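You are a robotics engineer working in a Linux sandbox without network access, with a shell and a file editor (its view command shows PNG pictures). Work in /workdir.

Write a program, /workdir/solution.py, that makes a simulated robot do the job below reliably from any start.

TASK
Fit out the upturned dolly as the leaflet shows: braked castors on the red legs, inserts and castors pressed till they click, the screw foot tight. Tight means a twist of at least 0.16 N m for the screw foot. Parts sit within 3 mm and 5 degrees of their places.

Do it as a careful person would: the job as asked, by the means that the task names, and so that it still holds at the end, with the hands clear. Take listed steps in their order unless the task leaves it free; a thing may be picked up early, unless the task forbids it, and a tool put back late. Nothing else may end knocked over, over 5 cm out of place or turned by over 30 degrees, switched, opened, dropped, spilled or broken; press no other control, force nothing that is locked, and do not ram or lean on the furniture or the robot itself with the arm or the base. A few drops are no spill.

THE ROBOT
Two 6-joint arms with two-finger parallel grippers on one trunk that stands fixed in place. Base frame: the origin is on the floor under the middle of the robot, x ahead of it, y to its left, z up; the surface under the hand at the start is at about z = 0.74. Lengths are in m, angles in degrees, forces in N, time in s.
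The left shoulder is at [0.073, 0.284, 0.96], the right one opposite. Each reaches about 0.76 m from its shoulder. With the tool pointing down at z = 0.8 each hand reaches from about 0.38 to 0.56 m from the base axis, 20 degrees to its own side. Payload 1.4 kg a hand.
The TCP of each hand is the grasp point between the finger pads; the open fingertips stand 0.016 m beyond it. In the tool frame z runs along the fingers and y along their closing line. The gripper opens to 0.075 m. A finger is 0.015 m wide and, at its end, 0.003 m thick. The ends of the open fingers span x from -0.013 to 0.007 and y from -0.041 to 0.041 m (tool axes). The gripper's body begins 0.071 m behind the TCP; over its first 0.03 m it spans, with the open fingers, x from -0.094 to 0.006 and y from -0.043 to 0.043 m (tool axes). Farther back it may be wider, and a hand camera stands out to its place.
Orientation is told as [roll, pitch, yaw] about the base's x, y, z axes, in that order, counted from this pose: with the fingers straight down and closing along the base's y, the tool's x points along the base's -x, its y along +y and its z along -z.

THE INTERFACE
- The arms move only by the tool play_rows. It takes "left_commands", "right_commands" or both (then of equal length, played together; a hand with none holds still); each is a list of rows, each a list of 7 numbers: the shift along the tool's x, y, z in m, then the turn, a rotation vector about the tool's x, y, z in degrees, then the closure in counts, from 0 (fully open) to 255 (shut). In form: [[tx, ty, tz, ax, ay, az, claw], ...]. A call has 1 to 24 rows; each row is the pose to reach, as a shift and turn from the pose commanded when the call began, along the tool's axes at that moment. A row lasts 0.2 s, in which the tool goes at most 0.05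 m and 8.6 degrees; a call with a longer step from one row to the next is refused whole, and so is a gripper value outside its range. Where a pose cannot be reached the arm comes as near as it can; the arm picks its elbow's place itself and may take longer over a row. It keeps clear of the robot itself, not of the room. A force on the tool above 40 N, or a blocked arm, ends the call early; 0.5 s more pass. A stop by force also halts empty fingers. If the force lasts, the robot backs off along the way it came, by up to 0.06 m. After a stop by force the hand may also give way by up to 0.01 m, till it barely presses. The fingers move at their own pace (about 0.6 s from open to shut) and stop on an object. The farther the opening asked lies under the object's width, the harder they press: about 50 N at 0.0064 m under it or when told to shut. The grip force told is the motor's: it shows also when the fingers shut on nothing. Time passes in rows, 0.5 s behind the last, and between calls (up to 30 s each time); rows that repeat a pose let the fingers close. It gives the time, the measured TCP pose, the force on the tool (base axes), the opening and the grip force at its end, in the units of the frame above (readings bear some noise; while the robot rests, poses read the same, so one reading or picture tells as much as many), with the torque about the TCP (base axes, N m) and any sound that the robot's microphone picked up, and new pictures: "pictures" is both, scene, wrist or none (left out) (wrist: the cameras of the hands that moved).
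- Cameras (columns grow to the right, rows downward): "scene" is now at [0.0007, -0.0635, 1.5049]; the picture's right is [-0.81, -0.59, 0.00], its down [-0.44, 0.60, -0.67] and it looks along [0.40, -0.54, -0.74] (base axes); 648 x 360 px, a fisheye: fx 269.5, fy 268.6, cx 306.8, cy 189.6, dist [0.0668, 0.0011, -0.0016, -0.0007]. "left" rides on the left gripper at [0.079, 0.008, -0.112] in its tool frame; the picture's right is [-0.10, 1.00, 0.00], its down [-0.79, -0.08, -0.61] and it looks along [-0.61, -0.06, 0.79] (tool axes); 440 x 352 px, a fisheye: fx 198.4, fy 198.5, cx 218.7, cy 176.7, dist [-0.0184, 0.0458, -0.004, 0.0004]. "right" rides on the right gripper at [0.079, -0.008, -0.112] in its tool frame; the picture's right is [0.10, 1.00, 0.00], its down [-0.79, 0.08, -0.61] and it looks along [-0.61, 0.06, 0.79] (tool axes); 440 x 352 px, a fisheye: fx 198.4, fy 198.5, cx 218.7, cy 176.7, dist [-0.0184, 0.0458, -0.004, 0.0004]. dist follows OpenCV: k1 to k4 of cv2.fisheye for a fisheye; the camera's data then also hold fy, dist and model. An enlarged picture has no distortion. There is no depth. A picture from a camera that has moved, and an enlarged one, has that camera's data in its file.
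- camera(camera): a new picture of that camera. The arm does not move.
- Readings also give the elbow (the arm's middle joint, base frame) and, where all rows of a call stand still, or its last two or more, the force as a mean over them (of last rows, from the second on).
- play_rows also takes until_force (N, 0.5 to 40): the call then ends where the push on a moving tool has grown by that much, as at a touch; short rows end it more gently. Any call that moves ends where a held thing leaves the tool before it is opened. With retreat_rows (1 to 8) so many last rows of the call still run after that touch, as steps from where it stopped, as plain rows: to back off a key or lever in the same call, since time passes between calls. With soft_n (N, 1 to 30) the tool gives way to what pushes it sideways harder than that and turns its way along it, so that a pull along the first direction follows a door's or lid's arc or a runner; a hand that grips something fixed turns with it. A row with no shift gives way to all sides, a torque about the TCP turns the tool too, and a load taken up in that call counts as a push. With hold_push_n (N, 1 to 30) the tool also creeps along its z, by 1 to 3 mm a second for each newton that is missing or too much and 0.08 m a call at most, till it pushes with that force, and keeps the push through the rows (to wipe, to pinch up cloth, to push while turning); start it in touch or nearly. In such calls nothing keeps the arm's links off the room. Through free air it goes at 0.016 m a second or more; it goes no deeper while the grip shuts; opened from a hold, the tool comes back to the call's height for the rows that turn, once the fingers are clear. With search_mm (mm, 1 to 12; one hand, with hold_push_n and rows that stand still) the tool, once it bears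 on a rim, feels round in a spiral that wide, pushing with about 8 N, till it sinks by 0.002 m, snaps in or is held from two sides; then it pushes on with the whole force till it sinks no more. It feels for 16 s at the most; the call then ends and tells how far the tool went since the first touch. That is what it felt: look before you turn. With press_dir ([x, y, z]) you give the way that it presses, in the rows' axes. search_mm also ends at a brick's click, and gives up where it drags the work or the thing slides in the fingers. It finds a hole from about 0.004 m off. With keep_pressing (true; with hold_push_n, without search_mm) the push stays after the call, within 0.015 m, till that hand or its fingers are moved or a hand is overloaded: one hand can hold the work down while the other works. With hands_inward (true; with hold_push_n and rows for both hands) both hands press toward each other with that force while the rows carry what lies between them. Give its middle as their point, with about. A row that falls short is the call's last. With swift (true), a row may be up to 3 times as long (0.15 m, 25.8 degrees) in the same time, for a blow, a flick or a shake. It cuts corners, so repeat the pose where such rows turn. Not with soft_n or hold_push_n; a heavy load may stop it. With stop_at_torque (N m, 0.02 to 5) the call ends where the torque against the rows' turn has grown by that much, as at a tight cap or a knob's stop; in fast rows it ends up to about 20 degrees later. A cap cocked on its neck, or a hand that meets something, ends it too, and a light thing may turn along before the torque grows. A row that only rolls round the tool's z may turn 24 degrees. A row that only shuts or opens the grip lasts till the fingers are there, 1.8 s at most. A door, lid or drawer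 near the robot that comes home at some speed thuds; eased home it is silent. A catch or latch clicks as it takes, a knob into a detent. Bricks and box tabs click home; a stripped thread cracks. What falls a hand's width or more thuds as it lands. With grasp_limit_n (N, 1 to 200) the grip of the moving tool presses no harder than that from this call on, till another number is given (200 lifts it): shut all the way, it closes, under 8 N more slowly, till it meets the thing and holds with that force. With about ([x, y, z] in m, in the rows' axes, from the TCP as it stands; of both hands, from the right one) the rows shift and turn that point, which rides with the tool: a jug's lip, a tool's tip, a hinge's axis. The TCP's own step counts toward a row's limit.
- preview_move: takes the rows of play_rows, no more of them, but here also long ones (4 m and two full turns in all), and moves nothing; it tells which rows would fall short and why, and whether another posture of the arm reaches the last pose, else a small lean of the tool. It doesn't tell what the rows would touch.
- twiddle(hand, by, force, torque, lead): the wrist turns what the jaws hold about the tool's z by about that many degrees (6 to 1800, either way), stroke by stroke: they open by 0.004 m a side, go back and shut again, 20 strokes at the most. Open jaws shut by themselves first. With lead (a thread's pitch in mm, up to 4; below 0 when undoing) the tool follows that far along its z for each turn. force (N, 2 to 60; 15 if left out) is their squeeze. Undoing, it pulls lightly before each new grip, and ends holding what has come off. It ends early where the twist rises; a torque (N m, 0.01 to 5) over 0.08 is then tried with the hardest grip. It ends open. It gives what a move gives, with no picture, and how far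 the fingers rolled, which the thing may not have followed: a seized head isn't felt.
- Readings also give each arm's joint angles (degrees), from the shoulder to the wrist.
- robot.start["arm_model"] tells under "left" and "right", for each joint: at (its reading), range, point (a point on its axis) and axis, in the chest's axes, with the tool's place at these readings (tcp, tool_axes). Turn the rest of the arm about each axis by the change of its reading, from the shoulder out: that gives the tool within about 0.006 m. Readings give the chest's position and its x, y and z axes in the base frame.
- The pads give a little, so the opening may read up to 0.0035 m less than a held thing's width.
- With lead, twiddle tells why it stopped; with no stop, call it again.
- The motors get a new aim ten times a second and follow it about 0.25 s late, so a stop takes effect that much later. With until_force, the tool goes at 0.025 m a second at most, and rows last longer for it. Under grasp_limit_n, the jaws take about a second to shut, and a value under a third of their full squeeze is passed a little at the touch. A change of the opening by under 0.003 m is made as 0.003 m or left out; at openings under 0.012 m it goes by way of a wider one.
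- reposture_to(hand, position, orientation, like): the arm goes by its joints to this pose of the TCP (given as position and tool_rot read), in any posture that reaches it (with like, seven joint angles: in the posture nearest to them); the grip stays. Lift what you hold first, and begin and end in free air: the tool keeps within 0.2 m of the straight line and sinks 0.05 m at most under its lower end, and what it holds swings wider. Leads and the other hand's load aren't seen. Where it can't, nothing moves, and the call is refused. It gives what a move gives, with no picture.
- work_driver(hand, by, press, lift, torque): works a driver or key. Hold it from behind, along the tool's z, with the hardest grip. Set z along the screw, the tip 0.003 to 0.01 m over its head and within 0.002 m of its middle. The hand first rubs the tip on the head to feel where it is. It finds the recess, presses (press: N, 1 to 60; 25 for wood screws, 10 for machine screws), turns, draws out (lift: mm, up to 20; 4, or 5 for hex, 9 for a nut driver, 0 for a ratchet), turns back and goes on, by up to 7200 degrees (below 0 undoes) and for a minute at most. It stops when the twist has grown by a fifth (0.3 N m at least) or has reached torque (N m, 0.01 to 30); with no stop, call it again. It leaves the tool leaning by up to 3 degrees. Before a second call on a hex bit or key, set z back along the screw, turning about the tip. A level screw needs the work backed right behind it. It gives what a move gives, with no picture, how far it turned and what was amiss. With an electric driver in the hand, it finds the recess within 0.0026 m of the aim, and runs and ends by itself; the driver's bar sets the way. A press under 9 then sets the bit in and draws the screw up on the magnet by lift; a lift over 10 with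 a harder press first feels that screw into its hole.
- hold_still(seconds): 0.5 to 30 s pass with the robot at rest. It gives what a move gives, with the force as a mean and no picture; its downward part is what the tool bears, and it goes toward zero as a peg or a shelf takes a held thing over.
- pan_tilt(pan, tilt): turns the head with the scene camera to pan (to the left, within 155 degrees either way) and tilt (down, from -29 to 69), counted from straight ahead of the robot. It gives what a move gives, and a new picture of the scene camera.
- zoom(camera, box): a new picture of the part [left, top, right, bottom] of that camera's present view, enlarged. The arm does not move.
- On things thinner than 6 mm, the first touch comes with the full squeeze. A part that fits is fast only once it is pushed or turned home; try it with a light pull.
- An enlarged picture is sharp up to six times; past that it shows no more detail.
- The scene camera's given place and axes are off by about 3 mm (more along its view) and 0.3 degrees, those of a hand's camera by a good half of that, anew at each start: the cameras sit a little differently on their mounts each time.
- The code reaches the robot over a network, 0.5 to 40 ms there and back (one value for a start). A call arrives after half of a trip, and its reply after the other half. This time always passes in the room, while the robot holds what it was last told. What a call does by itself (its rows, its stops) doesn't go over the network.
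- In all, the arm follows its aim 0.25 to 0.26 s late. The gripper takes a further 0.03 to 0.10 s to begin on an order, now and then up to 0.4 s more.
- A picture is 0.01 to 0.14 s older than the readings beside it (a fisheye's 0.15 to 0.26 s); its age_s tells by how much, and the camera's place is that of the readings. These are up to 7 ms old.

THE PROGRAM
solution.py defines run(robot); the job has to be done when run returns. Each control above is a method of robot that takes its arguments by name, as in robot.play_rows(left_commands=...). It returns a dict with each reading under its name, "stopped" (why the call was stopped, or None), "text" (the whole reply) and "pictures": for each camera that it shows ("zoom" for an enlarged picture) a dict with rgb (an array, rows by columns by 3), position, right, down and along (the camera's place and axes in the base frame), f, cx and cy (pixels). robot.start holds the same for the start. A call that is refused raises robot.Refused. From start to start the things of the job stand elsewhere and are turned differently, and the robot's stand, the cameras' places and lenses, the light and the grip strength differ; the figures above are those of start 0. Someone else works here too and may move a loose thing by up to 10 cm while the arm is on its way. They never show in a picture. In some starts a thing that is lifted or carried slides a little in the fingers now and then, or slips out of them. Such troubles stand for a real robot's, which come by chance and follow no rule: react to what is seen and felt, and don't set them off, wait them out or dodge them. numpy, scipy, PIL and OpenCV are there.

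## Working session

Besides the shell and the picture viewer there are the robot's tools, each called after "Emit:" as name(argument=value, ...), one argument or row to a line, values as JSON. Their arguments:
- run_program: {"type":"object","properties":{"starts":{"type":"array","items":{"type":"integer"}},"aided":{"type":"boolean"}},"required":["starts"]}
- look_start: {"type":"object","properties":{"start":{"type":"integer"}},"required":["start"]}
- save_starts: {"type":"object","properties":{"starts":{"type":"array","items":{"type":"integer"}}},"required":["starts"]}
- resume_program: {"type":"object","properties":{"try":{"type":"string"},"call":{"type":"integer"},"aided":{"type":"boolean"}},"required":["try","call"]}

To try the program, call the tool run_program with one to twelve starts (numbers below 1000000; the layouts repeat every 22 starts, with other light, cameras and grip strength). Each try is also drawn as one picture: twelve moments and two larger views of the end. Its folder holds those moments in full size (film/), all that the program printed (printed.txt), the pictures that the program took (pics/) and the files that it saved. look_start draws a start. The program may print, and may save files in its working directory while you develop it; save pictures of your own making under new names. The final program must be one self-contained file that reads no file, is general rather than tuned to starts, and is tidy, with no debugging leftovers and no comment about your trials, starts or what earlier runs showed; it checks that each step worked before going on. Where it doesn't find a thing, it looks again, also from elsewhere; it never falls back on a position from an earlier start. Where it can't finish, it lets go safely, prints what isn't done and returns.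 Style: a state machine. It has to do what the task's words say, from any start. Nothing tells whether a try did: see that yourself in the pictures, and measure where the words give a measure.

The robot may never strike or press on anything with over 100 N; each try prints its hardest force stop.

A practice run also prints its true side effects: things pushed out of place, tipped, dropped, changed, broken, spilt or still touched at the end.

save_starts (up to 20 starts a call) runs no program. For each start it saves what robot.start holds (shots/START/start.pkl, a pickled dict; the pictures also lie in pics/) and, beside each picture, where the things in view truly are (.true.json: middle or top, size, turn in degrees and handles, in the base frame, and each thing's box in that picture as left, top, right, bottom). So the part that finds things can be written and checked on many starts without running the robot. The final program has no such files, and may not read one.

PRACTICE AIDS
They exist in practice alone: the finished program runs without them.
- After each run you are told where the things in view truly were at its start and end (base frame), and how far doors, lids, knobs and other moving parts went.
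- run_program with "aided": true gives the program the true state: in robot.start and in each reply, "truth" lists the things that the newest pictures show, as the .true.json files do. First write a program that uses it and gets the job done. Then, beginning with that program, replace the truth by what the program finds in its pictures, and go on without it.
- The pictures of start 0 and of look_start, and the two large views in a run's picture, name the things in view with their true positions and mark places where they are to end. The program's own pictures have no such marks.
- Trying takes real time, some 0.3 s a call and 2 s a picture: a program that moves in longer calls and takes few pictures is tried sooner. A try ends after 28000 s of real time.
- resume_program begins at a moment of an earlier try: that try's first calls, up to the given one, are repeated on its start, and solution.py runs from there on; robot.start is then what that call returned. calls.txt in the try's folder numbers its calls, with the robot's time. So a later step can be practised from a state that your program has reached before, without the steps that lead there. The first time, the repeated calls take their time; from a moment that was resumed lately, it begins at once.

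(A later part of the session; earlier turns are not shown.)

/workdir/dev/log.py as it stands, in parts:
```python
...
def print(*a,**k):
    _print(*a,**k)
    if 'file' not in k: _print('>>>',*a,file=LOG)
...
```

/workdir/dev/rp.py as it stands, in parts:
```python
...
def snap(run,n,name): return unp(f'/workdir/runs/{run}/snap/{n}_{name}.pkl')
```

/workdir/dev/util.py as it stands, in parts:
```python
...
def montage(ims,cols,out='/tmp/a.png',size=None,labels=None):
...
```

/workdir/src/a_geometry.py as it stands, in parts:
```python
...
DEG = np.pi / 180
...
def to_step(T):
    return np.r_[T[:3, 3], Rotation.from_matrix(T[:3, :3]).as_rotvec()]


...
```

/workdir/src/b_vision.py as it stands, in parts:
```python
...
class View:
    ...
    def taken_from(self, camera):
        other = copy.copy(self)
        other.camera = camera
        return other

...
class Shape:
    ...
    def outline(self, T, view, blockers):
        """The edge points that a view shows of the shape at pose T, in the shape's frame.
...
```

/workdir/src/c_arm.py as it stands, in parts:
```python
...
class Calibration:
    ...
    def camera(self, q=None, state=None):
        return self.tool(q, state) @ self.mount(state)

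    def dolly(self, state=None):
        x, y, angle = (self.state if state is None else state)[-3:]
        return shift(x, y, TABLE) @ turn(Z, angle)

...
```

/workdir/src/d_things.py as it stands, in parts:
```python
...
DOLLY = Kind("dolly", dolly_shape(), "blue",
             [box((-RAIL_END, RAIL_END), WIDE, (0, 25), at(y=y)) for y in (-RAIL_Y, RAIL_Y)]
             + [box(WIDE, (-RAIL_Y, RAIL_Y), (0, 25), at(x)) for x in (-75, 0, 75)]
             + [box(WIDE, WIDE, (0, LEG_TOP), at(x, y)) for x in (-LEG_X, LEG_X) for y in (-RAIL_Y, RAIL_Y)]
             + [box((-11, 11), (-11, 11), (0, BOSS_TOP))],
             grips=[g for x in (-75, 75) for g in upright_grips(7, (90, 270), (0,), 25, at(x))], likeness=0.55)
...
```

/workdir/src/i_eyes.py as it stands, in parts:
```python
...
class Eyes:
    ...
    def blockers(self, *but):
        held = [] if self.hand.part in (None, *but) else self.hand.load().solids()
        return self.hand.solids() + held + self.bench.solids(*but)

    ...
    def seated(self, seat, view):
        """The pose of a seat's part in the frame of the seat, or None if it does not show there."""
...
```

```bash
cd /workdir; cat src/a_geometry.py src/b_vision.py; cat dev/rp.py dev/show.py dev/ed.py
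```

```text
import copy
import enum
import functools
import itertools

import cv2
import numpy as np
from scipy.ndimage import maximum_filter, maximum_filter1d
from scipy.spatial import ConvexHull
from scipy.spatial.transform import Rotation

MM = 0.001
DEG = np.pi / 180
X, Y, Z = np.eye(3)
TABLE = 0.74


# ---------------------------------------------------------------- rigid poses (4 x 4 matrices)

def pose(position=(0, 0, 0), axes=None):
    T = np.eye(4)
    T[:3, 3] = position
    if axes is not None:
        T[:3, :3] = axes
    return T


def shift(x=0.0, y=0.0, z=0.0):
    return pose((x, y, z))


def turn(axis, degrees):
    return pose(axes=cv2.Rodrigues(np.asarray(axis, float) * degrees * DEG)[0])


def inverse(T):
    return pose(-T[:3, :3].T @ T[:3, 3], T[:3, :3].T)


def carry(T, points):
    return np.asarray(points) @ T[:3, :3].T + T[:3, 3]


def to_pose(step):
    """The pose of a six-vector: a shift, then a rotation vector in radians."""
    return pose(step[:3], cv2.Rodrigues(np.array(step[3:], float))[0])


def to_step(T):
    return np.r_[T[:3, 3], Rotation.from_matrix(T[:3, :3]).as_rotvec()]


def adjoint(T):
    """Turns a small step in T's frame into the same motion as a step in the outer frame."""
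    axes = T[:3, :3]
    return np.block([[axes, np.cross(T[:3, 3], axes.T).T], [np.zeros((3, 3)), axes]])


def apart(A, B):
    """Distance (m) and angle (degrees) between two poses."""
    step = to_step(inverse(A) @ B)
    return np.linalg.norm(step[:3]), np.linalg.norm(step[3:]) / DEG


def heading(T):
    return np.arctan2(T[1, 0], T[0, 0]) / DEG


def wrap(angle, period=360.0):
    return (angle + period / 2) % period - period / 2


def unit(v):
    return v / np.maximum(np.linalg.norm(v, axis=-1, keepdims=True), 1e-12)


def dot(a, b):
    return np.einsum("...i,...i->...", a, b)


def squared(axes):
    u, _, v = np.linalg.svd(axes)
    return u @ v


def belief(mm, degrees):
    """Information matrix of a pose that is known to so many millimetres and degrees, axis by axis."""
    return np.diag(np.r_[np.broadcast_to(mm, 3) * MM, np.broadcast_to(degrees, 3) * DEG] ** -2.0)


# ---------------------------------------------------------------- pictures and the fitting of shapes

FISHEYE_SHIFT = 0.33    # pixels by which a fisheye picture lies off its enlargements


def camera_pose(picture):
    return pose(picture["position"], squared(np.column_stack([picture[k] for k in ("right", "down", "along")])))


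class View:
    """A picture with its lens and the pose of its camera."""

    def __init__(self, picture, camera=None):
        self.rgb = np.ascontiguousarray(picture["rgb"])
        self.focal = np.array([picture["f"], picture.get("fy", picture["f"])], float)
        self.centre = np.array([picture["cx"], picture["cy"]], float)
        self.bend = np.array(picture["dist"], float) if picture.get("dist") is not None else None
        if self.bend is not None:
            self.centre -= FISHEYE_SHIFT
        self.camera = camera_pose(picture) if camera is None else camera
        self.size = np.array(self.rgb.shape[1::-1])
        self.levels = {}

    def taken_from(self, camera):
        other = copy.copy(self)
        other.camera = camera
        return other

    def _stretch(self, angle):
        a, k = angle * angle, self.bend
        return 1 + a * (k[0] + a * (k[1] + a * (k[2] + a * k[3])))

    def pixels(self, points):
        local = (points - self.camera[:3, 3]) @ self.camera[:3, :3]
        if self.bend is None:
            scale = 1 / np.maximum(local[..., 2], 1e-4)
        else:
            radius = np.maximum(np.hypot(local[..., 0], local[..., 1]), 1e-9)
            angle = np.arctan2(radius, local[..., 2])
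            scale = angle * self._stretch(np.minimum(angle, 1.4)) / radius
        return self.centre + self.focal * local[..., :2] * scale[..., None]

    def rays(self, pixels):
        flat = (np.asarray(pixels, float) - self.centre) / self.focal
        radius = np.maximum(np.linalg.norm(flat, axis=-1, keepdims=True), 1e-9)
        angle = np.arctan(radius)
        if self.bend is not None:
            for _ in range(8):
                angle = radius / self._stretch(angle)
        return np.concatenate([flat / radius * np.sin(angle), np.cos(angle)], -1) @ self.camera[:3, :3].T

    def at_height(self, pixels, z):
        rays, eye = self.rays(pixels), self.camera[:3, 3]
        return eye + rays * (z - eye[2]) / np.minimum(rays[..., 2:], -1e-3)

    def shows(self, pixels, border=3):
        inside = np.all((pixels >= border) & (pixels <= self.size - 1 - border), axis=-1)
        if self.bend is not None:
            inside &= np.linalg.norm((pixels - self.centre) / self.focal, axis=-1) < 1.1
        return inside

    def sample(self, pixels, blur):
        """Colours between the pixels of the smoothed picture."""
        if blur not in self.levels:
            self.levels[blur] = cv2.GaussianBlur(self.rgb.astype(np.float32), (0, 0), blur)
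        pixels = pixels.astype(np.float32)
        return cv2.remap(self.levels[blur], pixels[..., 0], pixels[..., 1], cv2.INTER_LINEAR,
                         borderMode=cv2.BORDER_REPLICATE)


# How the logarithms of red, green and blue differ from their surroundings; last, the worth of any difference.
TINTS = {"blue": (-0.5, 0.0, 0.5, 0), "red": (0.55, -0.55, 0.0, 0), "yellow": (0.2, 0.25, -0.45, 0),
         "black": (-0.3, -0.2, -0.1, 0), "white": (-0.6, 0.2, 0.6, 0.5), "grey": (-0.6, 0.0, 0.6, 0.25),
         "light": (0.2, 0.2, 0.2, 0), "wood": (1.5, -0.6, -1.1, 0), "paper": (-0.3, 0.2, 0.9, 0),
         "steel": (0, 0, 0, 0.4), None: (0, 0, 0, 0)}


class Solid:
    """A convex body, less an optional convex hole."""

    def __init__(self, corners, tint=None, hole=None, grow=0.0):
        self.corners, self.tint, self.hole, self.grow = np.asarray(corners, float), tint, hole, grow
        self.planes = np.unique(ConvexHull(self.corners).equations.round(6), axis=0)

    def moved(self, T, grow=None):
        other = Solid.__new__(Solid)
        other.corners, other.tint = carry(T, self.corners), self.tint
        other.planes, other.grow = self.planes @ inverse(T), self.grow if grow is None else grow
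        other.hole = self.hole and self.hole.moved(T)
        return other

    def span(self, eye, rays):
        """Where rays enter and leave, in units of the rays."""
        slope = rays @ self.planes[:, :3].T
        slope[np.abs(slope) < 1e-12] = 1e-12
        t = -(self.planes[:, :3] @ eye + self.planes[:, 3] - self.grow) / slope
        return np.where(slope < 0, t, -np.inf).max(1), np.where(slope > 0, t, np.inf).min(1)

    def first_hit(self, eye, rays):
        enter, leave = self.span(eye, rays)
        if self.hole is not None:
            start, end = self.hole.span(eye, rays)
            enter = np.where((start <= enter) & (enter < end), end, enter)
        return np.where((enter < leave) & (enter > 0), enter, np.inf)

    def distance(self, points):
        """A lower bound of the points' distance, negative inside."""
        return (points @ self.planes[:, :3].T + self.planes[:, 3]).max(-1)


def section(half, radius, spacing):
    """Points, outward normals and tangents round a rectangle with rounded corners."""
    core = np.broadcast_to(half, 2) - radius
    points, normals = [], []
    for k, sign in enumerate(((1, 1), (-1, 1), (-1, -1), (1, -1))):
        corner = core * sign
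        count = int(round(radius * np.pi / 2 / spacing))
        for angle in (k + (np.arange(count) + 0.5) / max(count, 1)) * np.pi / 2:
            normals.append((np.cos(angle), np.sin(angle)))
            points.append(corner + radius * np.array(normals[-1]))
        normal = np.array([np.cos((k + 1) * np.pi / 2), np.sin((k + 1) * np.pi / 2)])
        along = np.array([-normal[1], normal[0]])
        length = 2 * core[k % 2]
        count = int(round(length / spacing))
        for s in (np.arange(count) + 0.5) / max(count, 1):
            normals.append(normal)
            points.append(corner + radius * normal + along * length * s)
    points, normals = (np.pad(np.array(a), ((0, 0), (0, 1))) for a in (points, normals))
    return points, normals, np.cross(Z, normals)


def prism(rings):
    """Corners of a body with the given (z, half width, corner radius) sections."""
    corners = []
    for z, half, radius in rings:
        count = 4 if radius > 4 * MM else 1
        for k, sign in enumerate(((1, 1), (-1, 1), (-1, -1), (1, -1))):
            for angle in (k + np.arange(count + 1) / count) * np.pi / 2:
                corner = (np.broadcast_to(half, 2) - radius) * sign
                corners.append((corner[0] + radius * np.cos(angle), corner[1] + radius * np.sin(angle), z))
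    return np.array(corners)


class Shape:
    """A rigid thing as the camera sees it: convex solids, and points along its edges.

    An edge point has a tangent, the normals of the two faces that meet there, a rounding radius, the tint
    of its outline, and the tint of its first face against the second where both are seen."""

    def __init__(self, spacing=2 * MM, gloss=0.0):
        self.spacing, self.solids, self.rows, self.tints = spacing, [], [], []
        self.gloss = gloss    # sine of the glancing angle under which a face mirrors the table and loses its colour

    def edge(self, T, points, tangents, first, second, radius, tint, crease=None):
        n = len(points)
        vectors = [np.broadcast_to(v, (n, 3)) @ T[:3, :3].T for v in (tangents, first, second)]
        keys = [np.broadcast_to(TINTS[name], (n, 4)) for name in (tint, crease)]
        self.rows.append(np.column_stack([carry(T, points), *vectors, *keys, np.full(n, radius)]))
        self.tints += [tint] * n

    def line(self, T, a, b, first, second, radius, tint, crease=None):
        a, b = np.asarray(a, float), np.asarray(b, float)
        count = max(1, int(round(np.linalg.norm(b - a) / self.spacing)))
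        points = a + (b - a) * (np.arange(count)[:, None] + 0.5) / count
        self.edge(T, points, unit(b - a), first, second, radius, tint, crease)

    def body(self, T, profile, tint, ends=(True, True), soft=0.0, hole=None, creases=None):
        """A convex body along z through (z, half width, corner radius) sections, its rims rounded by soft.

        creases gives a tint for the sections whose rim shows against the body itself."""
        self.solids.append(Solid(prism(profile), tint, hole and Solid(prism(hole)), -0.35 * MM).moved(T))
        slopes = [unit(np.array([b[0] - a[0], np.mean(a[1]) - np.mean(b[1])]))
                  for a, b in zip(profile, profile[1:])]
        slopes = [np.array([0.0, -1.0])] + slopes + [np.array([0.0, 1.0])]
        for k, (z, half, radius) in enumerate(profile):
            last = k == len(profile) - 1
            if (k == 0 and not ends[0]) or (last and not ends[1]):
                continue
            points, normals, tangents = section(half, radius, self.spacing)
            lower, upper = (normals * s[0] + Z * s[1] for s in slopes[k:k + 2])
            core = points + Z * z - soft * (lower + upper) / (1 + dot(lower, upper))[:, None]
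            self.edge(T, core, tangents, upper, lower, soft, tint, (creases or {}).get(k))
        for (z0, half, radius), (z1, other, _) in zip(profile, profile[1:]):
            if np.allclose(half, other):
                for sx, sy in itertools.product((-1, 1), repeat=2):
                    x, y = (np.broadcast_to(half, 2) - radius) * (sx, sy)
                    self.line(T, (x, y, z0), (x, y, z1), sx * X, sy * Y, radius, tint)
        return self

    def plate(self, T, corners, thickness, tint):
        """A flat convex polygon (corners anticlockwise in x and y) from z = 0 to its thickness."""
        corners = np.pad(np.asarray(corners, float), ((0, 0), (0, 1)))
        self.solids.append(Solid(np.r_[corners, corners + Z * thickness], None, None, -0.2 * MM).moved(T))
        for a, b in zip(corners, np.roll(corners, -1, 0)):
            for z, face in ((0.0, -Z), (thickness, Z)):
                self.line(T, a + Z * z, b + Z * z, face, unit(np.cross(b - a, Z)), 0.0, tint)
        return self

    def mouth(self, T, half, radius, tint, crease, flare=0.0):
        """The rim of a hole that opens toward z; flare is the slope of the face round it."""
        points, normals, tangents = section(half, radius, self.spacing)
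        self.edge(T, points, tangents, unit(Z - flare * normals), -normals, 0.0, tint, crease)
        return self

    def squashed(self, direction, ratio):
        """The shape with its extent along a direction changed by a ratio."""
        other, A = copy.copy(self), np.eye(3) + (ratio - 1) * np.outer(direction, direction)
        other.rows = [np.column_stack([rows[:, :3] @ A, rows[:, 3:]]) for rows in self.rows]
        other.solids = [Solid(s.corners @ A, s.tint, s.hole and Solid(s.hole.corners @ A), s.grow) for s in self.solids]
        return other

    def outline(self, T, view, blockers):
        """The edge points that a view shows of the shape at pose T, in the shape's frame.

        Gives the points, their pixels, the directions across the edges in the picture and the tints."""
        if len(self.rows) > 1:
            self.rows = [np.vstack(self.rows)]
        rows = self.rows[0]
        back = inverse(T)
        eye = carry(back, view.camera[:3, 3])
        core, tangent, first, second = (rows[:, k:k + 3] for k in (0, 3, 6, 9))
        radius = rows[:, 20:]
        sight = eye - core
        facing = dot(first, sight) > radius[:, 0], dot(second, sight) > radius[:, 0]
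        creased = facing[0] & facing[1] & rows[:, 16:20].any(1)
        across = sight - tangent * dot(sight, tangent)[:, None]
        lean = radius / np.maximum(np.linalg.norm(across, axis=1, keepdims=True), 1e-6)
        out = unit(np.cross(tangent, sight))
        out *= np.sign(dot(out, np.where(creased[:, None], second - first, first + second)))[:, None]
        normal = np.where(creased[:, None], unit(first + second),
                          out * np.sqrt(np.maximum(1 - lean ** 2, 0)) + unit(across) * lean)
        points = core + radius * normal
        pixels = view.pixels(carry(T, points))
        steep = np.abs(dot(tangent, unit(sight))) < 0.97
        plain = np.maximum(dot(first, unit(sight)), dot(second, unit(sight))) >= self.gloss
        keep = np.flatnonzero(((facing[0] != facing[1]) | creased) & steep & plain & view.shows(pixels))
        points, pixels, out, tangent, creased = (a[keep] for a in (points, pixels, out, tangent, creased))
        tints = np.array(self.tints, object)[keep]
        keys = np.where(creased[:, None], rows[keep, 16:20], rows[keep, 12:16])
        seen = np.ones(len(keep), bool)
        rays, beside = points - eye, points + out * 0.8 * MM - eye
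        for solid in self.solids + [s.moved(back) for s in blockers]:
            seen &= solid.first_hit(eye, rays) > 0.997
            if solid.tint is not None:
                alike = np.flatnonzero((tints == solid.tint) & ~creased & seen)
                seen[alike] = np.isinf(solid.first_hit(eye, beside[alike]))
        points, pixels, out, tangent, keys = (a[seen] for a in (points, pixels, out, tangent, keys))
        along = unit(view.pixels(carry(T, points + tangent * 1e-4)) - pixels)
        normals = along[:, ::-1] * (1, -1)
        normals *= np.sign(dot(normals, view.pixels(carry(T, points + out * 1e-4)) - pixels))[:, None]
        return points, pixels, normals, keys


def edge_profiles(view, pixels, normals, keys, reach):
    """Contrast of the expected tint across each edge point, within reach pixels."""
    stride = 0.5 if reach <= 5 else 1.0 if reach <= 14 else 2.0
    blur = 0.6 if reach <= 5 else stride
    pad = 3 if stride < 1 else 2
    count = int(np.ceil(reach / stride))
    offsets = np.arange(-count - pad, count + pad + 1) * stride
    grid = pixels[:, None] + offsets[:, None] * normals[:, None]
    side = 1.5 * (normals[:, ::-1] * (1, -1))[:, None]
    colours = sum(view.sample(grid + k * side, blur) for k in (-1, 0, 1)) / 3
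    tone = np.log(colours + 6.0)
    change = tone[:, :-2 * pad] - tone[:, 2 * pad:]
    contrast = dot(change, keys[:, None, :3]) + keys[:, 3:] * np.linalg.norm(change, axis=-1)
    return offsets[pad:-pad], np.where(view.shows(grid[:, pad:-pad], 1), contrast, 0.0), colours


def find_edges(view, pixels, normals, keys, reach):
    """Offset in pixels and strength (0 to 1) of the likeliest edge near each point."""
    offsets, contrast, colours = edge_profiles(view, pixels, normals, keys, reach)
    peak = np.zeros(contrast.shape, bool)
    peak[:, 1:-1] = (contrast[:, 1:-1] >= contrast[:, :-2]) & (contrast[:, 1:-1] > contrast[:, 2:])
    strength = np.clip((contrast - 0.04) / 0.16, 0, 1) * peak
    best = np.argmax(strength * (contrast + 0.1) * np.exp(-0.7 * (offsets / reach) ** 2), axis=1)
    rows = np.arange(len(best))
    pad = (colours.shape[1] - len(offsets)) // 2
    window = colours[rows[:, None], best[:, None] + np.arange(2 * pad + 1)]
    fall = np.maximum(-np.diff(dot(window, (window[:, 0] - window[:, -1])[:, None]), axis=1), 0) ** 2 + 1e-9
    middle = fall @ (np.arange(2 * pad) - pad + 0.5) / fall.sum(1)
    return offsets[best] + middle * (offsets[1] - offsets[0]), strength[rows, best]


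class Fit:
    """The outcome of a fit: pose, its information matrix, and how much of the outline was found."""

    def __init__(self, T, information, found, expected):
        self.T, self.information, self.found, self.expected = T, information, found, expected
        self.share = found / max(expected, 1)

    def good(self, share=0.55, found=25):
        return self.share >= share and self.found >= found

    def worth(self):
        return self.share * min(self.found, 60)


def edge_system(shape, T, view, blockers, reach):
    """Edge offsets in pixels, their strengths and their derivatives by a step of the shape."""
    points, pixels, normals, keys = shape.outline(T, view, blockers)
    if len(points) == 0:
        return np.zeros(0), np.zeros(0), np.zeros((0, 6)), np.zeros(0)
    world = carry(T, points)
    slope = np.column_stack([dot(view.pixels(world + 1e-5 * T[:3, k]) - pixels, normals) / 1e-5
                             for k in range(3)])
    scale = np.linalg.norm(slope, axis=1) * MM
    offsets, strength = find_edges(view, pixels, normals, keys, max(2.5, reach * np.median(scale)))
    return offsets, strength, np.column_stack([slope, np.cross(points, slope)]), scale


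def fit_shape(shape, guess, views, prior, reaches=(4, 2, 1, 0.6), blockers=(), start=None):
    """Pose of a shape from its edges in some views; reaches are the shrinking search widths in mm."""
    T = guess if start is None else start
    for reach in reaches:
        parts = [edge_system(shape, T, view, blockers, reach) for view in views]
        offsets, strength, slopes, scale = (np.concatenate(a) for a in zip(*parts))
        noise = np.hypot(0.3, 0.12 * scale)
        width = np.maximum(0.4 * reach * scale, 2.0 * noise)
        pull = to_step(inverse(T) @ guess)
        step = np.zeros(6)
        for k in range(6):
            misses = offsets - slopes @ step
            weights = strength / (1 + (misses / width / (2 if k == 0 else 1)) ** 2) ** 2 / (8 * noise ** 2)
            information = slopes.T @ (slopes * weights[:, None])
            step = np.linalg.solve(information + prior, slopes.T @ (weights * offsets) + prior @ pull)
        T = T @ to_pose(step)
    misses = np.abs(offsets - slopes @ step)
    hits = (strength > 0.3) & (misses < np.maximum(1.0, 0.4 * scale))
    return Fit(T, information, int(hits.sum()), len(hits))


def slide_to_match(shape, T, view, blockers, reach, slack=0.0):
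    """The swing about the camera (up to reach mm at the shape) that best lays the shape on the picture.

    Gives how well it then matches, with edges counted up to slack mm away, and the swung pose."""
    points, pixels, normals, keys = shape.outline(T, view, blockers)
    if len(points) < 10:
        return 0.0, T
    middle, eye = pixels.mean(0), view.camera[:3, 3]
    scale = MM / np.linalg.norm(np.diff(view.rays([middle, middle + 0.707]), axis=0))
    scale /= np.linalg.norm(carry(T, points.mean(0)) - eye)
    reach *= scale
    offsets, contrast, _ = edge_profiles(view, pixels, normals, keys, 1.42 * reach)
    stride = offsets[1] - offsets[0]
    strength = maximum_filter1d(np.clip(contrast / 0.3, 0, 1), 1 + 2 * int(slack * scale / stride), axis=1)
    line = np.linspace(-reach, reach, min(2 * int(reach / stride) + 1, 41))
    moves = np.stack(np.meshgrid(line, line), -1).reshape(-1, 2)
    index = np.clip(np.rint((normals @ moves.T - offsets[0]) / stride).astype(int), 0, len(offsets) - 1)
    score = np.take_along_axis(strength, index, 1).sum(0) * (1 - 0.05 * dot(moves, moves) / reach ** 2)
    a, b = view.rays([middle, middle + moves[score.argmax()]])
    return score.max() / (len(points) + 10), pose(eye) @ to_pose(np.r_[0, 0, 0, np.cross(a, b)]) @ pose(-eye) @ T
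from dv import *
import io
_KINDS={k.name:k for k in PARTS+(DOLLY,RACK,LEAFLET,TRUNK)}
class Stub:
    Refused=Exception
class _U(pickle.Unpickler):
    def persistent_load(s,k): return s.robot if k=='robot' else _KINDS[k] if isinstance(k,str) else State[k[1]] if k[0]=='S' else View(load(zooms(s.run)[k[1]]),np.array(k[2]))
    def find_class(s,m,n): return globals()[n] if n in globals() and isinstance(globals()[n],type) and not m.startswith('numpy') else super().find_class(m,n)
def unp(path):
    with open(path,'rb') as f:
        u=_U(f); u.run=path.split('/runs/')[1].split('/')[0]; u.robot=Stub(); u.robot.start={'pictures':{'right':load('/workdir/start0/pics/000_right')}}; return u.load()
def job(run,n): return unp(f'/workdir/runs/{run}/job_{n}.pkl')[0]
def jobs(run): return sorted(int(f.split('_')[-1][:-4]) for f in glob.glob(f'/workdir/runs/{run}/job_*.pkl'))
def clear(J,T,width,part=None):
    for t in J.bench.things+[J.bench.trunk]:
        if t is part: continue
        c=Space([t],table=False).clearance(T[None],hand_balls(width))[0]
        if c<.02: print('   ',t.kind.name,t.middle().round(3),'%.1f'%(c*1e3))
def view_of(run,n,J):
    p=load(zooms(run)[n]); v=View(p)
    if v.camera[2,3]>1.35: return v,[]
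    st=load(f'/workdir/runs/{run}/pics/000_right') if glob.glob(f'/workdir/runs/{run}/pics/000_right*') else None
    mount=shift(.079,-.008,-.112)@pose(axes=J.arm.mount[:3,:3])
    q=joint_angles(inverse(J.arm.base)@v.camera@inverse(mount))
    return v.taken_from(J.hand.model.camera(q)),hand_solids(J.hand.model.tool(q),OPENING)
def snap(run,n,name): return unp(f'/workdir/runs/{run}/snap/{n}_{name}.pkl')
import sys,os
from util import *
Zs=zooms(sys.argv[1]); ns=[int(a) for a in sys.argv[2:]]
if os.path.exists('/tmp/a.png'): os.remove('/tmp/a.png')
ims=[(255*(np.array(Image.open(Zs[n]).convert('RGB'))/255.)**.7).astype(np.uint8) for n in ns]
montage(ims,3 if len(ns)>4 or len(ns)==3 else 2,size=500 if len(ns)>4 or len(ns)==3 else 640,labels=ns)
def sub(f,a,b):
    f='/workdir/'+f
    s=open(f).read(); assert s.count(a)==1,(f,a[:80],s.count(a)); open(f,'w').write(s.replace(a,b))
```

```bash
cd /workdir; ls runs | tail -15; for s in 5 11 14 16; do d=$(ls -d runs/034*start*$s 2>/dev/null | head -1); echo "== $d"; done
```

```text
033_start2
033_start3
033_start4
034_start10
034_start11
034_start12
034_start13
034_start14
034_start15
034_start16
034_start5
034_start6
034_start7
034_start8
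034_start9
== runs/034_start15
== runs/034_start11
== runs/034_start14
== runs/034_start16
```

```bash
cd /workdir; for s in 5 11 14 16; do echo "== $s"; awk '/^INSPECT/{p=1} p' runs/034_start$s/log.txt | cut -c1-170 | grep -v "^      F" | head -42; done
```

```text
== 5
INSPECT t=1236 call=617 
CHECK t=1236 call=617 
   dolly #110 10/1.00 x1 [0. 0. 0.] local [0. 0. 0.]
   seated #110 end buffer 67/1.00 x1 [-0.94 -0.61  0.71  0.99 -0.24 -1.37] 
CHOOSE t=1242 call=620 
INSPECT t=1242 call=620 
CHECK t=1242 call=620 
   dolly #111 11/0.58 x1 [0. 0. 0.] local [0. 0. 0.]
   seated #111 end buffer 73/1.00 x1 [-0.87 -0.4   2.55  0.06 -0.39 -1.18] 
POKE t=1245 call=622 
>>> poke: no room to push the end buffer home
RECOVER t=1245 call=622 
CHOOSE t=1249 call=625 
CHECK t=1249 call=625 
   dolly #112 11/0.58 x1 [0. 0. 0.] local [0. 0. 0.]
   seated #112 end buffer 73/1.00 x1 [-1.26 -0.07  2.56  0.02 -0.2  -1.21] 
POKE t=1250 call=627 
>>> poke: no room to push the end buffer home
RECOVER t=1250 call=627 
CHOOSE t=1254 call=630 
CHECK t=1254 call=630 
   dolly #113 11/0.58 x1 [0. 0. 0.] local [0. 0. 0.]
   seated #113 end buffer 72/0.99 x1 [-1.63  0.14  2.64  0.07 -0.18 -1.03] 
POKE t=1256 call=632 
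>>> poke: no room to push the end buffer home
RECOVER t=1256 call=632 
CHOOSE t=1259 call=635 
CHECK t=1259 call=635 
   dolly #114 11/0.58 x1 [0. 0. 0.] local [0. 0. 0.]
   seated #114 end buffer 74/1.00 x1 [-1.95 -0.01  2.99 -0.03 -0.05 -0.74] 
CHOOSE t=1261 call=637 
SEARCH t=1261 call=637 
   parts #115 missing [0, 0, 0, 0, 0, 1]
SEARCH t=1263 call=639 
   parts #116 missing [0, 0, 0, 0, 0, 1]
SEARCH t=1268 call=641 
   parts #117 missing [0, 0, 0, 0, 0, 1]
SEARCH t=1272 call=643 
   parts #118 missing [0, 0, 0, 0, 0, 1]
SEARCH t=1278 call=645 
   parts #119 missing [0, 0, 0, 0, 0, 1]
SEARCH t=1281 call=647 
== 11
INSPECT t=1330 call=680 
CHECK t=1330 call=680 
   dolly #121 9/0.90 x1 [0. 0. 0.] local [-0.  0.  0.]
   seated #121 end buffer 66/1.00 x1 [-0.86  0.48 -0.35 -2.06  0.17 -1.68] 
CHOOSE t=1336 call=683 
INSPECT t=1336 call=683 
CHECK t=1336 call=683 
   dolly #122 3/1.00 x1 [0. 0. 0.] local [-0.  0.  0.]
   seated #122 end buffer 68/1.00 x1 [-0.65  0.52  1.67 -0.39 -0.01 -2.21] 
CHOOSE t=1339 call=685 
INSPECT t=1339 call=685 
CHECK t=1339 call=685 
   dolly #123 4/1.00 x1 [0. 0. 0.] local [-0.  0.  0.]
   seated #123 end buffer 35/1.00 x1 [ 0.56  1.05  0.22 -0.68 -0.31 -0.29] 
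CHOOSE t=1348 call=688 
INSPECT t=1348 call=688 
CHECK t=1348 call=688 
   dolly #124 0/0.00 x1 [0. 0. 0.] local [-0.  0.  0.]
   seated #124 end buffer 48/1.00 x1 [ 0.4   0.05  0.81  0.02 -0.53  0.35] 
CHOOSE t=1353 call=690 
INSPECT t=1353 call=690 
FINISH t=1353 call=690 
>>> The dolly is fitted out.
== 14
INSPECT t=1276 call=639 
CHECK t=1276 call=639 
   dolly #113 54/1.00 x1 [-0.08 -0.36  0.12] local [-1.13  0.18  0.55]
   seated #113 end buffer 73/0.92 x1 [ -0.85   0.11   2.06   0.92  -0.02 -11.43] 
CHOOSE t=1283 call=642 
SEARCH t=1283 call=642 
   parts #114 missing [0, 0, 0, 0, 0, 1]
SEARCH t=1291 call=645 
   parts #115 missing [0, 0, 0, 0, 0, 1]
SEARCH t=1295 call=647 
   parts #116 missing [0, 0, 0, 0, 0, 1]
SEARCH t=1298 call=649 
   parts #117 missing [0, 0, 0, 0, 0, 1]
SEARCH t=1304 call=651 
   parts #118 missing [0, 0, 0, 0, 0, 1]
SEARCH t=1309 call=653 
   parts #119 missing [0, 0, 0, 0, 0, 1]
SEARCH t=1316 call=656 
   parts #120 missing [0, 0, 0, 0, 0, 1]
SEARCH t=1319 call=658 
   parts #121 missing [0, 0, 0, 0, 0, 1]
SEARCH t=1329 call=661 
   parts #122 missing [0, 0, 0, 0, 0, 1]
SEARCH t=1332 call=663 
   parts #123 missing [0, 0, 0, 0, 0, 1]
SEARCH t=1334 call=665 
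SURVEY t=1334 call=665 
   parts #126 missing [0, 0, 0, 0, 0, 1]
   parts #126 missing [0, 0, 0, 0, 0, 1]
SEARCH t=1345 call=671 
   parts #127 missing [0, 0, 0, 0, 0, 1]
SEARCH t=1358 call=674 
   parts #128 missing [0, 0, 0, 0, 0, 1]
SEARCH t=1360 call=676 
   parts #129 missing [0, 0, 0, 0, 0, 1]
SEARCH t=1363 call=678 
   parts #130 missing [0, 0, 0, 0, 0, 1]
SEARCH t=1367 call=680 
   parts #131 missing [0, 0, 0, 0, 0, 1]
SEARCH t=1371 call=682 
   parts #132 missing [0, 0, 0, 0, 0, 1]
SEARCH t=1375 call=684 
== 16
INSPECT t=1246 call=629 
CHECK t=1246 call=629 
   dolly #113 52/1.00 x1 [-0.38 -0.4   0.19] local [-0.97  0.57  0.29]
   seated #113 end buffer 71/0.90 x1 [ -0.77   0.02   1.44   0.71   0.09 -11.17] 
CHOOSE t=1254 call=632 
SEARCH t=1254 call=632 
   parts #114 missing [0, 0, 0, 0, 0, 1]
SEARCH t=1258 call=634 
   parts #115 missing [0, 0, 0, 0, 0, 1]
SEARCH t=1262 call=636 
   parts #116 missing [0, 0, 0, 0, 0, 1]
SEARCH t=1266 call=638 
   parts #117 missing [0, 0, 0, 0, 0, 1]
SEARCH t=1272 call=640 
   parts #118 missing [0, 0, 0, 0, 0, 1]
SEARCH t=1277 call=642 
   parts #119 missing [0, 0, 0, 0, 0, 1]
SEARCH t=1284 call=645 
   parts #120 missing [0, 0, 0, 0, 0, 1]
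SEARCH t=1287 call=647 
   parts #121 missing [0, 0, 0, 0, 0, 1]
SEARCH t=1296 call=650 
   parts #122 missing [0, 0, 0, 0, 0, 1]
SEARCH t=1299 call=652 
   parts #123 missing [0, 0, 0, 0, 0, 1]
SEARCH t=1302 call=654 
SURVEY t=1302 call=654 
   parts #126 missing [0, 0, 0, 0, 0, 1]
   parts #126 missing [0, 0, 0, 0, 0, 1]
SEARCH t=1313 call=660 
   parts #127 missing [0, 0, 0, 0, 0, 1]
SEARCH t=1325 call=663 
   parts #128 missing [0, 0, 0, 0, 0, 1]
SEARCH t=1328 call=665 
   parts #129 missing [0, 0, 0, 0, 0, 1]
SEARCH t=1332 call=667 
   parts #130 missing [0, 0, 0, 0, 0, 1]
SEARCH t=1335 call=669 
   parts #131 missing [0, 0, 0, 0, 0, 1]
SEARCH t=1340 call=671 
   parts #132 missing [0, 0, 0, 0, 0, 1]
SEARCH t=1344 call=673 
```

```bash
cd /workdir/dev; cat dv.py util.py r5.py; cat > sh2.py <<'E'
# overlay of seated snapshots: sh2.py RUN:n ...
from rp import *
ims=[];lab=[]
for a in sys.argv[1:]:
    run,n=a.split(':'); n=int(n)
    J,(seat,view)=snap(run,n,'seated')
    T=J.eyes.seated(seat,view)
    v=view.taken_from(J.hand.model.camera())
    im=(255*(view.rgb/255.)**.6).astype(np.uint8).copy()
    D=J.bench.dolly.T
    for sh,TT,c,bl in ((DOLLY.shape,D,(0,255,0),J.eyes.blockers(J.bench.dolly)),(seat.kind.shape,D@seat.T@(T if T is not None else I),(255,0,255),J.eyes.blockers(seat.part))):
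        for p in sh.outline(TT,v,bl)[1]: cv2.circle(im,tuple(int(round(x)) for x in p),1,c,-1)
    ims.append(im); lab.append(a); print(a,None if T is None else (to_step(T)*np.r_[[1e3]*3,[1/DEG]*3]).round(1))
if os.path.exists('/tmp/a.png'): os.remove('/tmp/a.png')
montage(ims,2 if len(ims) in(2,4) else 3,size=640 if len(ims) in (1,2,4) else 500,labels=lab)
E
python sh2.py 034_start14:113 034_start16:113 034_start5:111 034_start11:124
```

```text
import sys,glob,pickle,time
from util import *
for f in sorted(glob.glob('/workdir/src/[a-y]_*.py')):
    exec(compile(open(f).read(),f,'exec'),globals())
def overlay(view,items,blockers=(),scale=2,gamma=0.6,crop=None):
    im=(255*(view.rgb/255.)**gamma).astype(np.uint8)
    im=cv2.resize(im,None,fx=scale,fy=scale,interpolation=cv2.INTER_CUBIC)
    for shape,T in items:
        pts,pix,nrm,keys=shape.outline(T,view,blockers)
        if not len(pts): continue
        off,st=find_edges(view,pix,nrm,keys,3)
        for u,o,s in zip(pix,off,st):
            c=(0,255,0) if s>.3 and abs(o)<1 else (255,255,0) if s>.3 else (255,0,255)
            cv2.circle(im,tuple(np.int32(((u+.5)*scale-.5)*16)),16,c,-1,cv2.LINE_AA,4)
    if crop: im=im[int(crop[1]*scale):int(crop[3]*scale),int(crop[0]*scale):int(crop[2]*scale)]
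    return im
from scipy.spatial import cKDTree
def fit_dims(build,P,free,obs,reaches=(3,2,1.5,1,.7,.7),verbose=True,sig=5):
    """obs: list of dict(views,T,prior,blockers). Joint fit of dims and poses"""
    P=dict(P)
    for reach in reaches:
        s=build(P); alt=[build({**P,k:P[k]+0.05}) for k in free]
        H=np.eye(len(free))/sig**2; g=np.zeros(len(free)); n=0; ne=0
        for o in obs:
            f=fit_shape(s,o.get('T0',o['T']),o['views'],o['prior'],(reach,),o['blockers'],start=o['T']); o['T']=f.T; o['fit']=f
            Js=[];rs=[];ws=[]
            for v in o['views']:
                pts,pix,nrm,keys=s.outline(f.T,v,o['blockers'])
                if len(pts)<5: continue
                off,st,sl,sc=edge_system(s,f.T,v,o['blockers'],reach)
                cols=[]
                for a in alt:
                    p2,x2,n2,k2=a.outline(f.T,v,o['blockers'])
                    d,i=cKDTree(np.c_[p2,n2*.002]).query(np.c_[pts,nrm*.002])
                    c=dot(x2[i]-pix,nrm)/0.05; c[np.abs(c)>3*sc]=0; cols.append(c)
                noise=np.hypot(.3,.12*sc); width=np.maximum(.4*reach*sc,2*noise)
                Js.append(np.c_[sl,np.array(cols).T]); rs.append(off); ws.append(st/(1+(off/width)**2)**2/(8*noise**2))
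            if not Js: continue
            J=np.vstack(Js); r=np.concatenate(rs); w=np.concatenate(ws)
            A=J.T@(J*w[:,None]); b=J.T@(w*r); A[:6,:6]+=o['prior']; b[:6]+=o['prior']@to_step(inverse(f.T)@o.get('T0',f.T))
            K=np.linalg.solve(A[:6,:6],A[:6,6:]); H+=A[6:,6:]-A[6:,:6]@K; g+=b[6:]-K.T@b[:6]; n+=f.found; ne+=f.found/max(f.share,1e-6)
        d=np.linalg.solve(H,g)
        for k,x in zip(free,d): P[k]+=x
        if verbose: print(reach,'share %.2f'%(n/max(ne,1)),' '.join('%s=%.2f'%(k,P[k]) for k in free))
    print('sd',' '.join('%s=%.2f'%(k,x) for k,x in zip(free,np.sqrt(np.diag(np.linalg.inv(H))))))
    return P
def gripper0(T,w,grow=2*MM):
    out=[]
    for s in(-1,1):
        lv=[(16,-8,3),(-12,-34,8),(-60,-94,29),(-74,-94,29)]
        for a,b in ((0,2),(1,4)):
            out.append(Solid([(x*MM,s*(w/2+y*MM),z*MM) for z,x0,t in lv[a:b] for x in(x0,7.5) for y in(0,t)],grow=grow).moved(T))
    out.append(Solid(np.array(list(itertools.product((-94,7),(-48,48),(-98,-60))))*MM,grow=grow).moved(T))
    out.append(Solid(prism([(-.22,.031,.031),(-.09,.031,.031)])+(-.044,0,0),grow=grow).moved(T))
    return out
def readT(r,side='right'):
    return pose(r[side+'_position'],Rotation.from_euler('xyz',r[side+'_tool_rot'],degrees=True).as_matrix()@np.diag([-1.,1,-1]))
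import json, numpy as np, cv2
from PIL import Image
from scipy.spatial.transform import Rotation as Rot
np.set_printoptions(precision=4, suppress=True, linewidth=170)
def load(path):
    path=path.replace('.png','').replace('.json','')
    d=json.load(open(path+'.json'))
    for k in ('position','right','down','along','dist'):
        if k in d: d[k]=np.array(d[k])
    d['rgb']=np.array(Image.open(path+'.png').convert('RGB'))
    return d
def camR(p): 
    R=np.stack([p['right'],p['down'],p['along']],1); u,s,v=np.linalg.svd(R); return u@v
def ray(p,uv):
    uv=np.atleast_2d(np.array(uv,float))
    x=(uv[:,0]-p['cx'])/p['f']; y=(uv[:,1]-p['cy'])/p.get('fy',p['f'])
    if 'dist' in p:
        td=np.hypot(x,y); th=td.copy(); k=p['dist']
        for _ in range(10):
            t2=th*th; th=td/(1+t2*(k[0]+t2*(k[1]+t2*(k[2]+t2*k[3]))))
        s=np.sin(th)/np.maximum(td,1e-9); d=np.stack([x*s,y*s,np.cos(th)],1)
    else:
        d=np.stack([x,y,np.ones_like(x)],1); d/=np.linalg.norm(d,axis=1,keepdims=True)
    return d@camR(p).T
def onz(p,uv,z):
    d=ray(p,uv); return p['position']+d*((z-p['position'][2])/d[:,2])[:,None]
def proj(p,X):
    c=(np.atleast_2d(X)-p['position'])@camR(p)
    if 'dist' in p:
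        r=np.hypot(c[:,0],c[:,1]); th=np.arctan2(r,c[:,2]); k=p['dist']; t2=th*th
        s=th*(1+t2*(k[0]+t2*(k[1]+t2*(k[2]+t2*k[3]))))/np.maximum(r,1e-9)
    else: s=1/c[:,2]
    return np.stack([p['cx']+p['f']*c[:,0]*s,p['cy']+p.get('fy',p['f'])*c[:,1]*s],1)
def montage(ims,cols,out='/tmp/a.png',size=None,labels=None):
    ims=[np.array(Image.open(i).convert('RGB')) if isinstance(i,str) else i for i in ims]
    if size: ims=[cv2.resize(i,(size,int(i.shape[0]*size/i.shape[1])),interpolation=cv2.INTER_AREA if size<i.shape[1] else cv2.INTER_CUBIC) for i in ims]
    h=max(i.shape[0] for i in ims); w=max(i.shape[1] for i in ims); rows=(len(ims)+cols-1)//cols
    W=np.zeros((rows*h,cols*w,3),np.uint8)
    for k,i in enumerate(ims):
        i=i.copy()
        if labels: cv2.putText(i,str(labels[k]),(4,16),0,0.5,(255,255,0),1,cv2.LINE_AA)
        W[(k//cols)*h:(k//cols)*h+i.shape[0],(k%cols)*w:(k%cols)*w+i.shape[1]]=i
    Image.fromarray(W).save(out)
def plot(series,out='/tmp/a.png',cols=3,size=400):
    """series: list of (title,[(x,y,colour),...],(x0,x1,y0,y1))"""
    ims=[]
    for title,sets,(x0,x1,y0,y1) in series:
        im=np.full((size,size,3),255,np.uint8); f=lambda x,y:(int((x-x0)/(x1-x0)*size),int((y1-y)/(y1-y0)*size))
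        sx=10**np.floor(np.log10((x1-x0)/2.5)); sy=10**np.floor(np.log10((y1-y0)/2.5))
        for g in np.arange(np.ceil(x0/sx),x1/sx)*sx: cv2.line(im,f(g,y0),f(g,y1),(0,0,0) if abs(g)<1e-9 else (220,220,220))
        for g in np.arange(np.ceil(y0/sy),y1/sy)*sy: cv2.line(im,f(x0,g),f(x1,g),(0,0,0) if abs(g)<1e-9 else (220,220,220))
        for xs,ys,c in sets:
            for x,y in zip(xs,ys):
                if np.isfinite(x+y): cv2.circle(im,f(x,y),2,c,-1)
        cv2.putText(im,f'{title} grid {sx:g},{sy:g}',(4,14),0,.45,(0,0,0),1,cv2.LINE_AA); cv2.rectangle(im,(0,0),(size-1,size-1),(0,0,0)); ims.append(im)
    montage(ims,cols,out)
import glob as _g
def zooms(run):
    return [None]+sorted(_g.glob(f'/workdir/runs/{run}/pics/*_zoom.png'),key=lambda f:int(f.split('/')[-1].split('_')[0]))
from rp import *
ims=[];lab=[]
for run,n in [('034_start9',28),('034_start9',15),('034_start11',33),('034_start12',33),('034_start6',44),('034_start6',53)]:
    J,a=snap(run,n,'find_load'); h=J.hand; v=a[0].taken_from(h.model.camera()); S=h.load_shape(); T0=h.load().T; B=J.eyes.blockers(h.part)
    J.eyes.find_load(v); T1=h.load().T
    c=v.pixels(carry(T0,BUFFER.middle)); r=v.focal[0]*.024/np.linalg.norm(T0[:3,3]-v.camera[:3,3])
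    for T in (T0,T1):
        ims.append(cv2.resize(overlay(v,[(S,T)],B,scale=6,gamma=.45,crop=(max(c[0]-r,0),max(c[1]-r,0),c[0]+r,c[1]+r)),(370,370)))
        f=fit_shape(S,T,[v],belief(1.5,.01),(2,1,.6),B); lab.append(f'{run[4:]}#{n} {f.found}/{f.share:.2f}')
montage(ims,4,labels=lab)
034_start14:113 [ -0.8   0.1   2.1   0.9  -0.  -11.4]
034_start16:113 [ -0.8   0.    1.4   0.7   0.1 -11.2]
034_start5:111 [-0.9 -0.4  2.6  0.1 -0.4 -1.2]
034_start11:124 [ 0.4  0.1  0.8  0.  -0.5  0.4]Traceback (most recent call last):
  File "/workdir/dev/sh2.py", line 14, in <module>
    if os.path.exists('/tmp/a.png'): os.remove('/tmp/a.png')
       ^^
NameError: name 'os' is not defined. Did you forget to import 'os'?
```

```bash
cd /workdir/dev; sed -i 's/^import io/import io,os/' rp.py; python sh2.py 034_start14:113 034_start16:113 034_start5:111 034_start11:124
```

```text
034_start14:113 [ -0.8   0.1   2.1   0.9  -0.  -11.4]
034_start16:113 [ -0.8   0.    1.4   0.7   0.1 -11.2]
034_start5:111 [-0.9 -0.4  2.6  0.1 -0.4 -1.2]
034_start11:124 [ 0.4  0.1  0.8  0.  -0.5  0.4]
```

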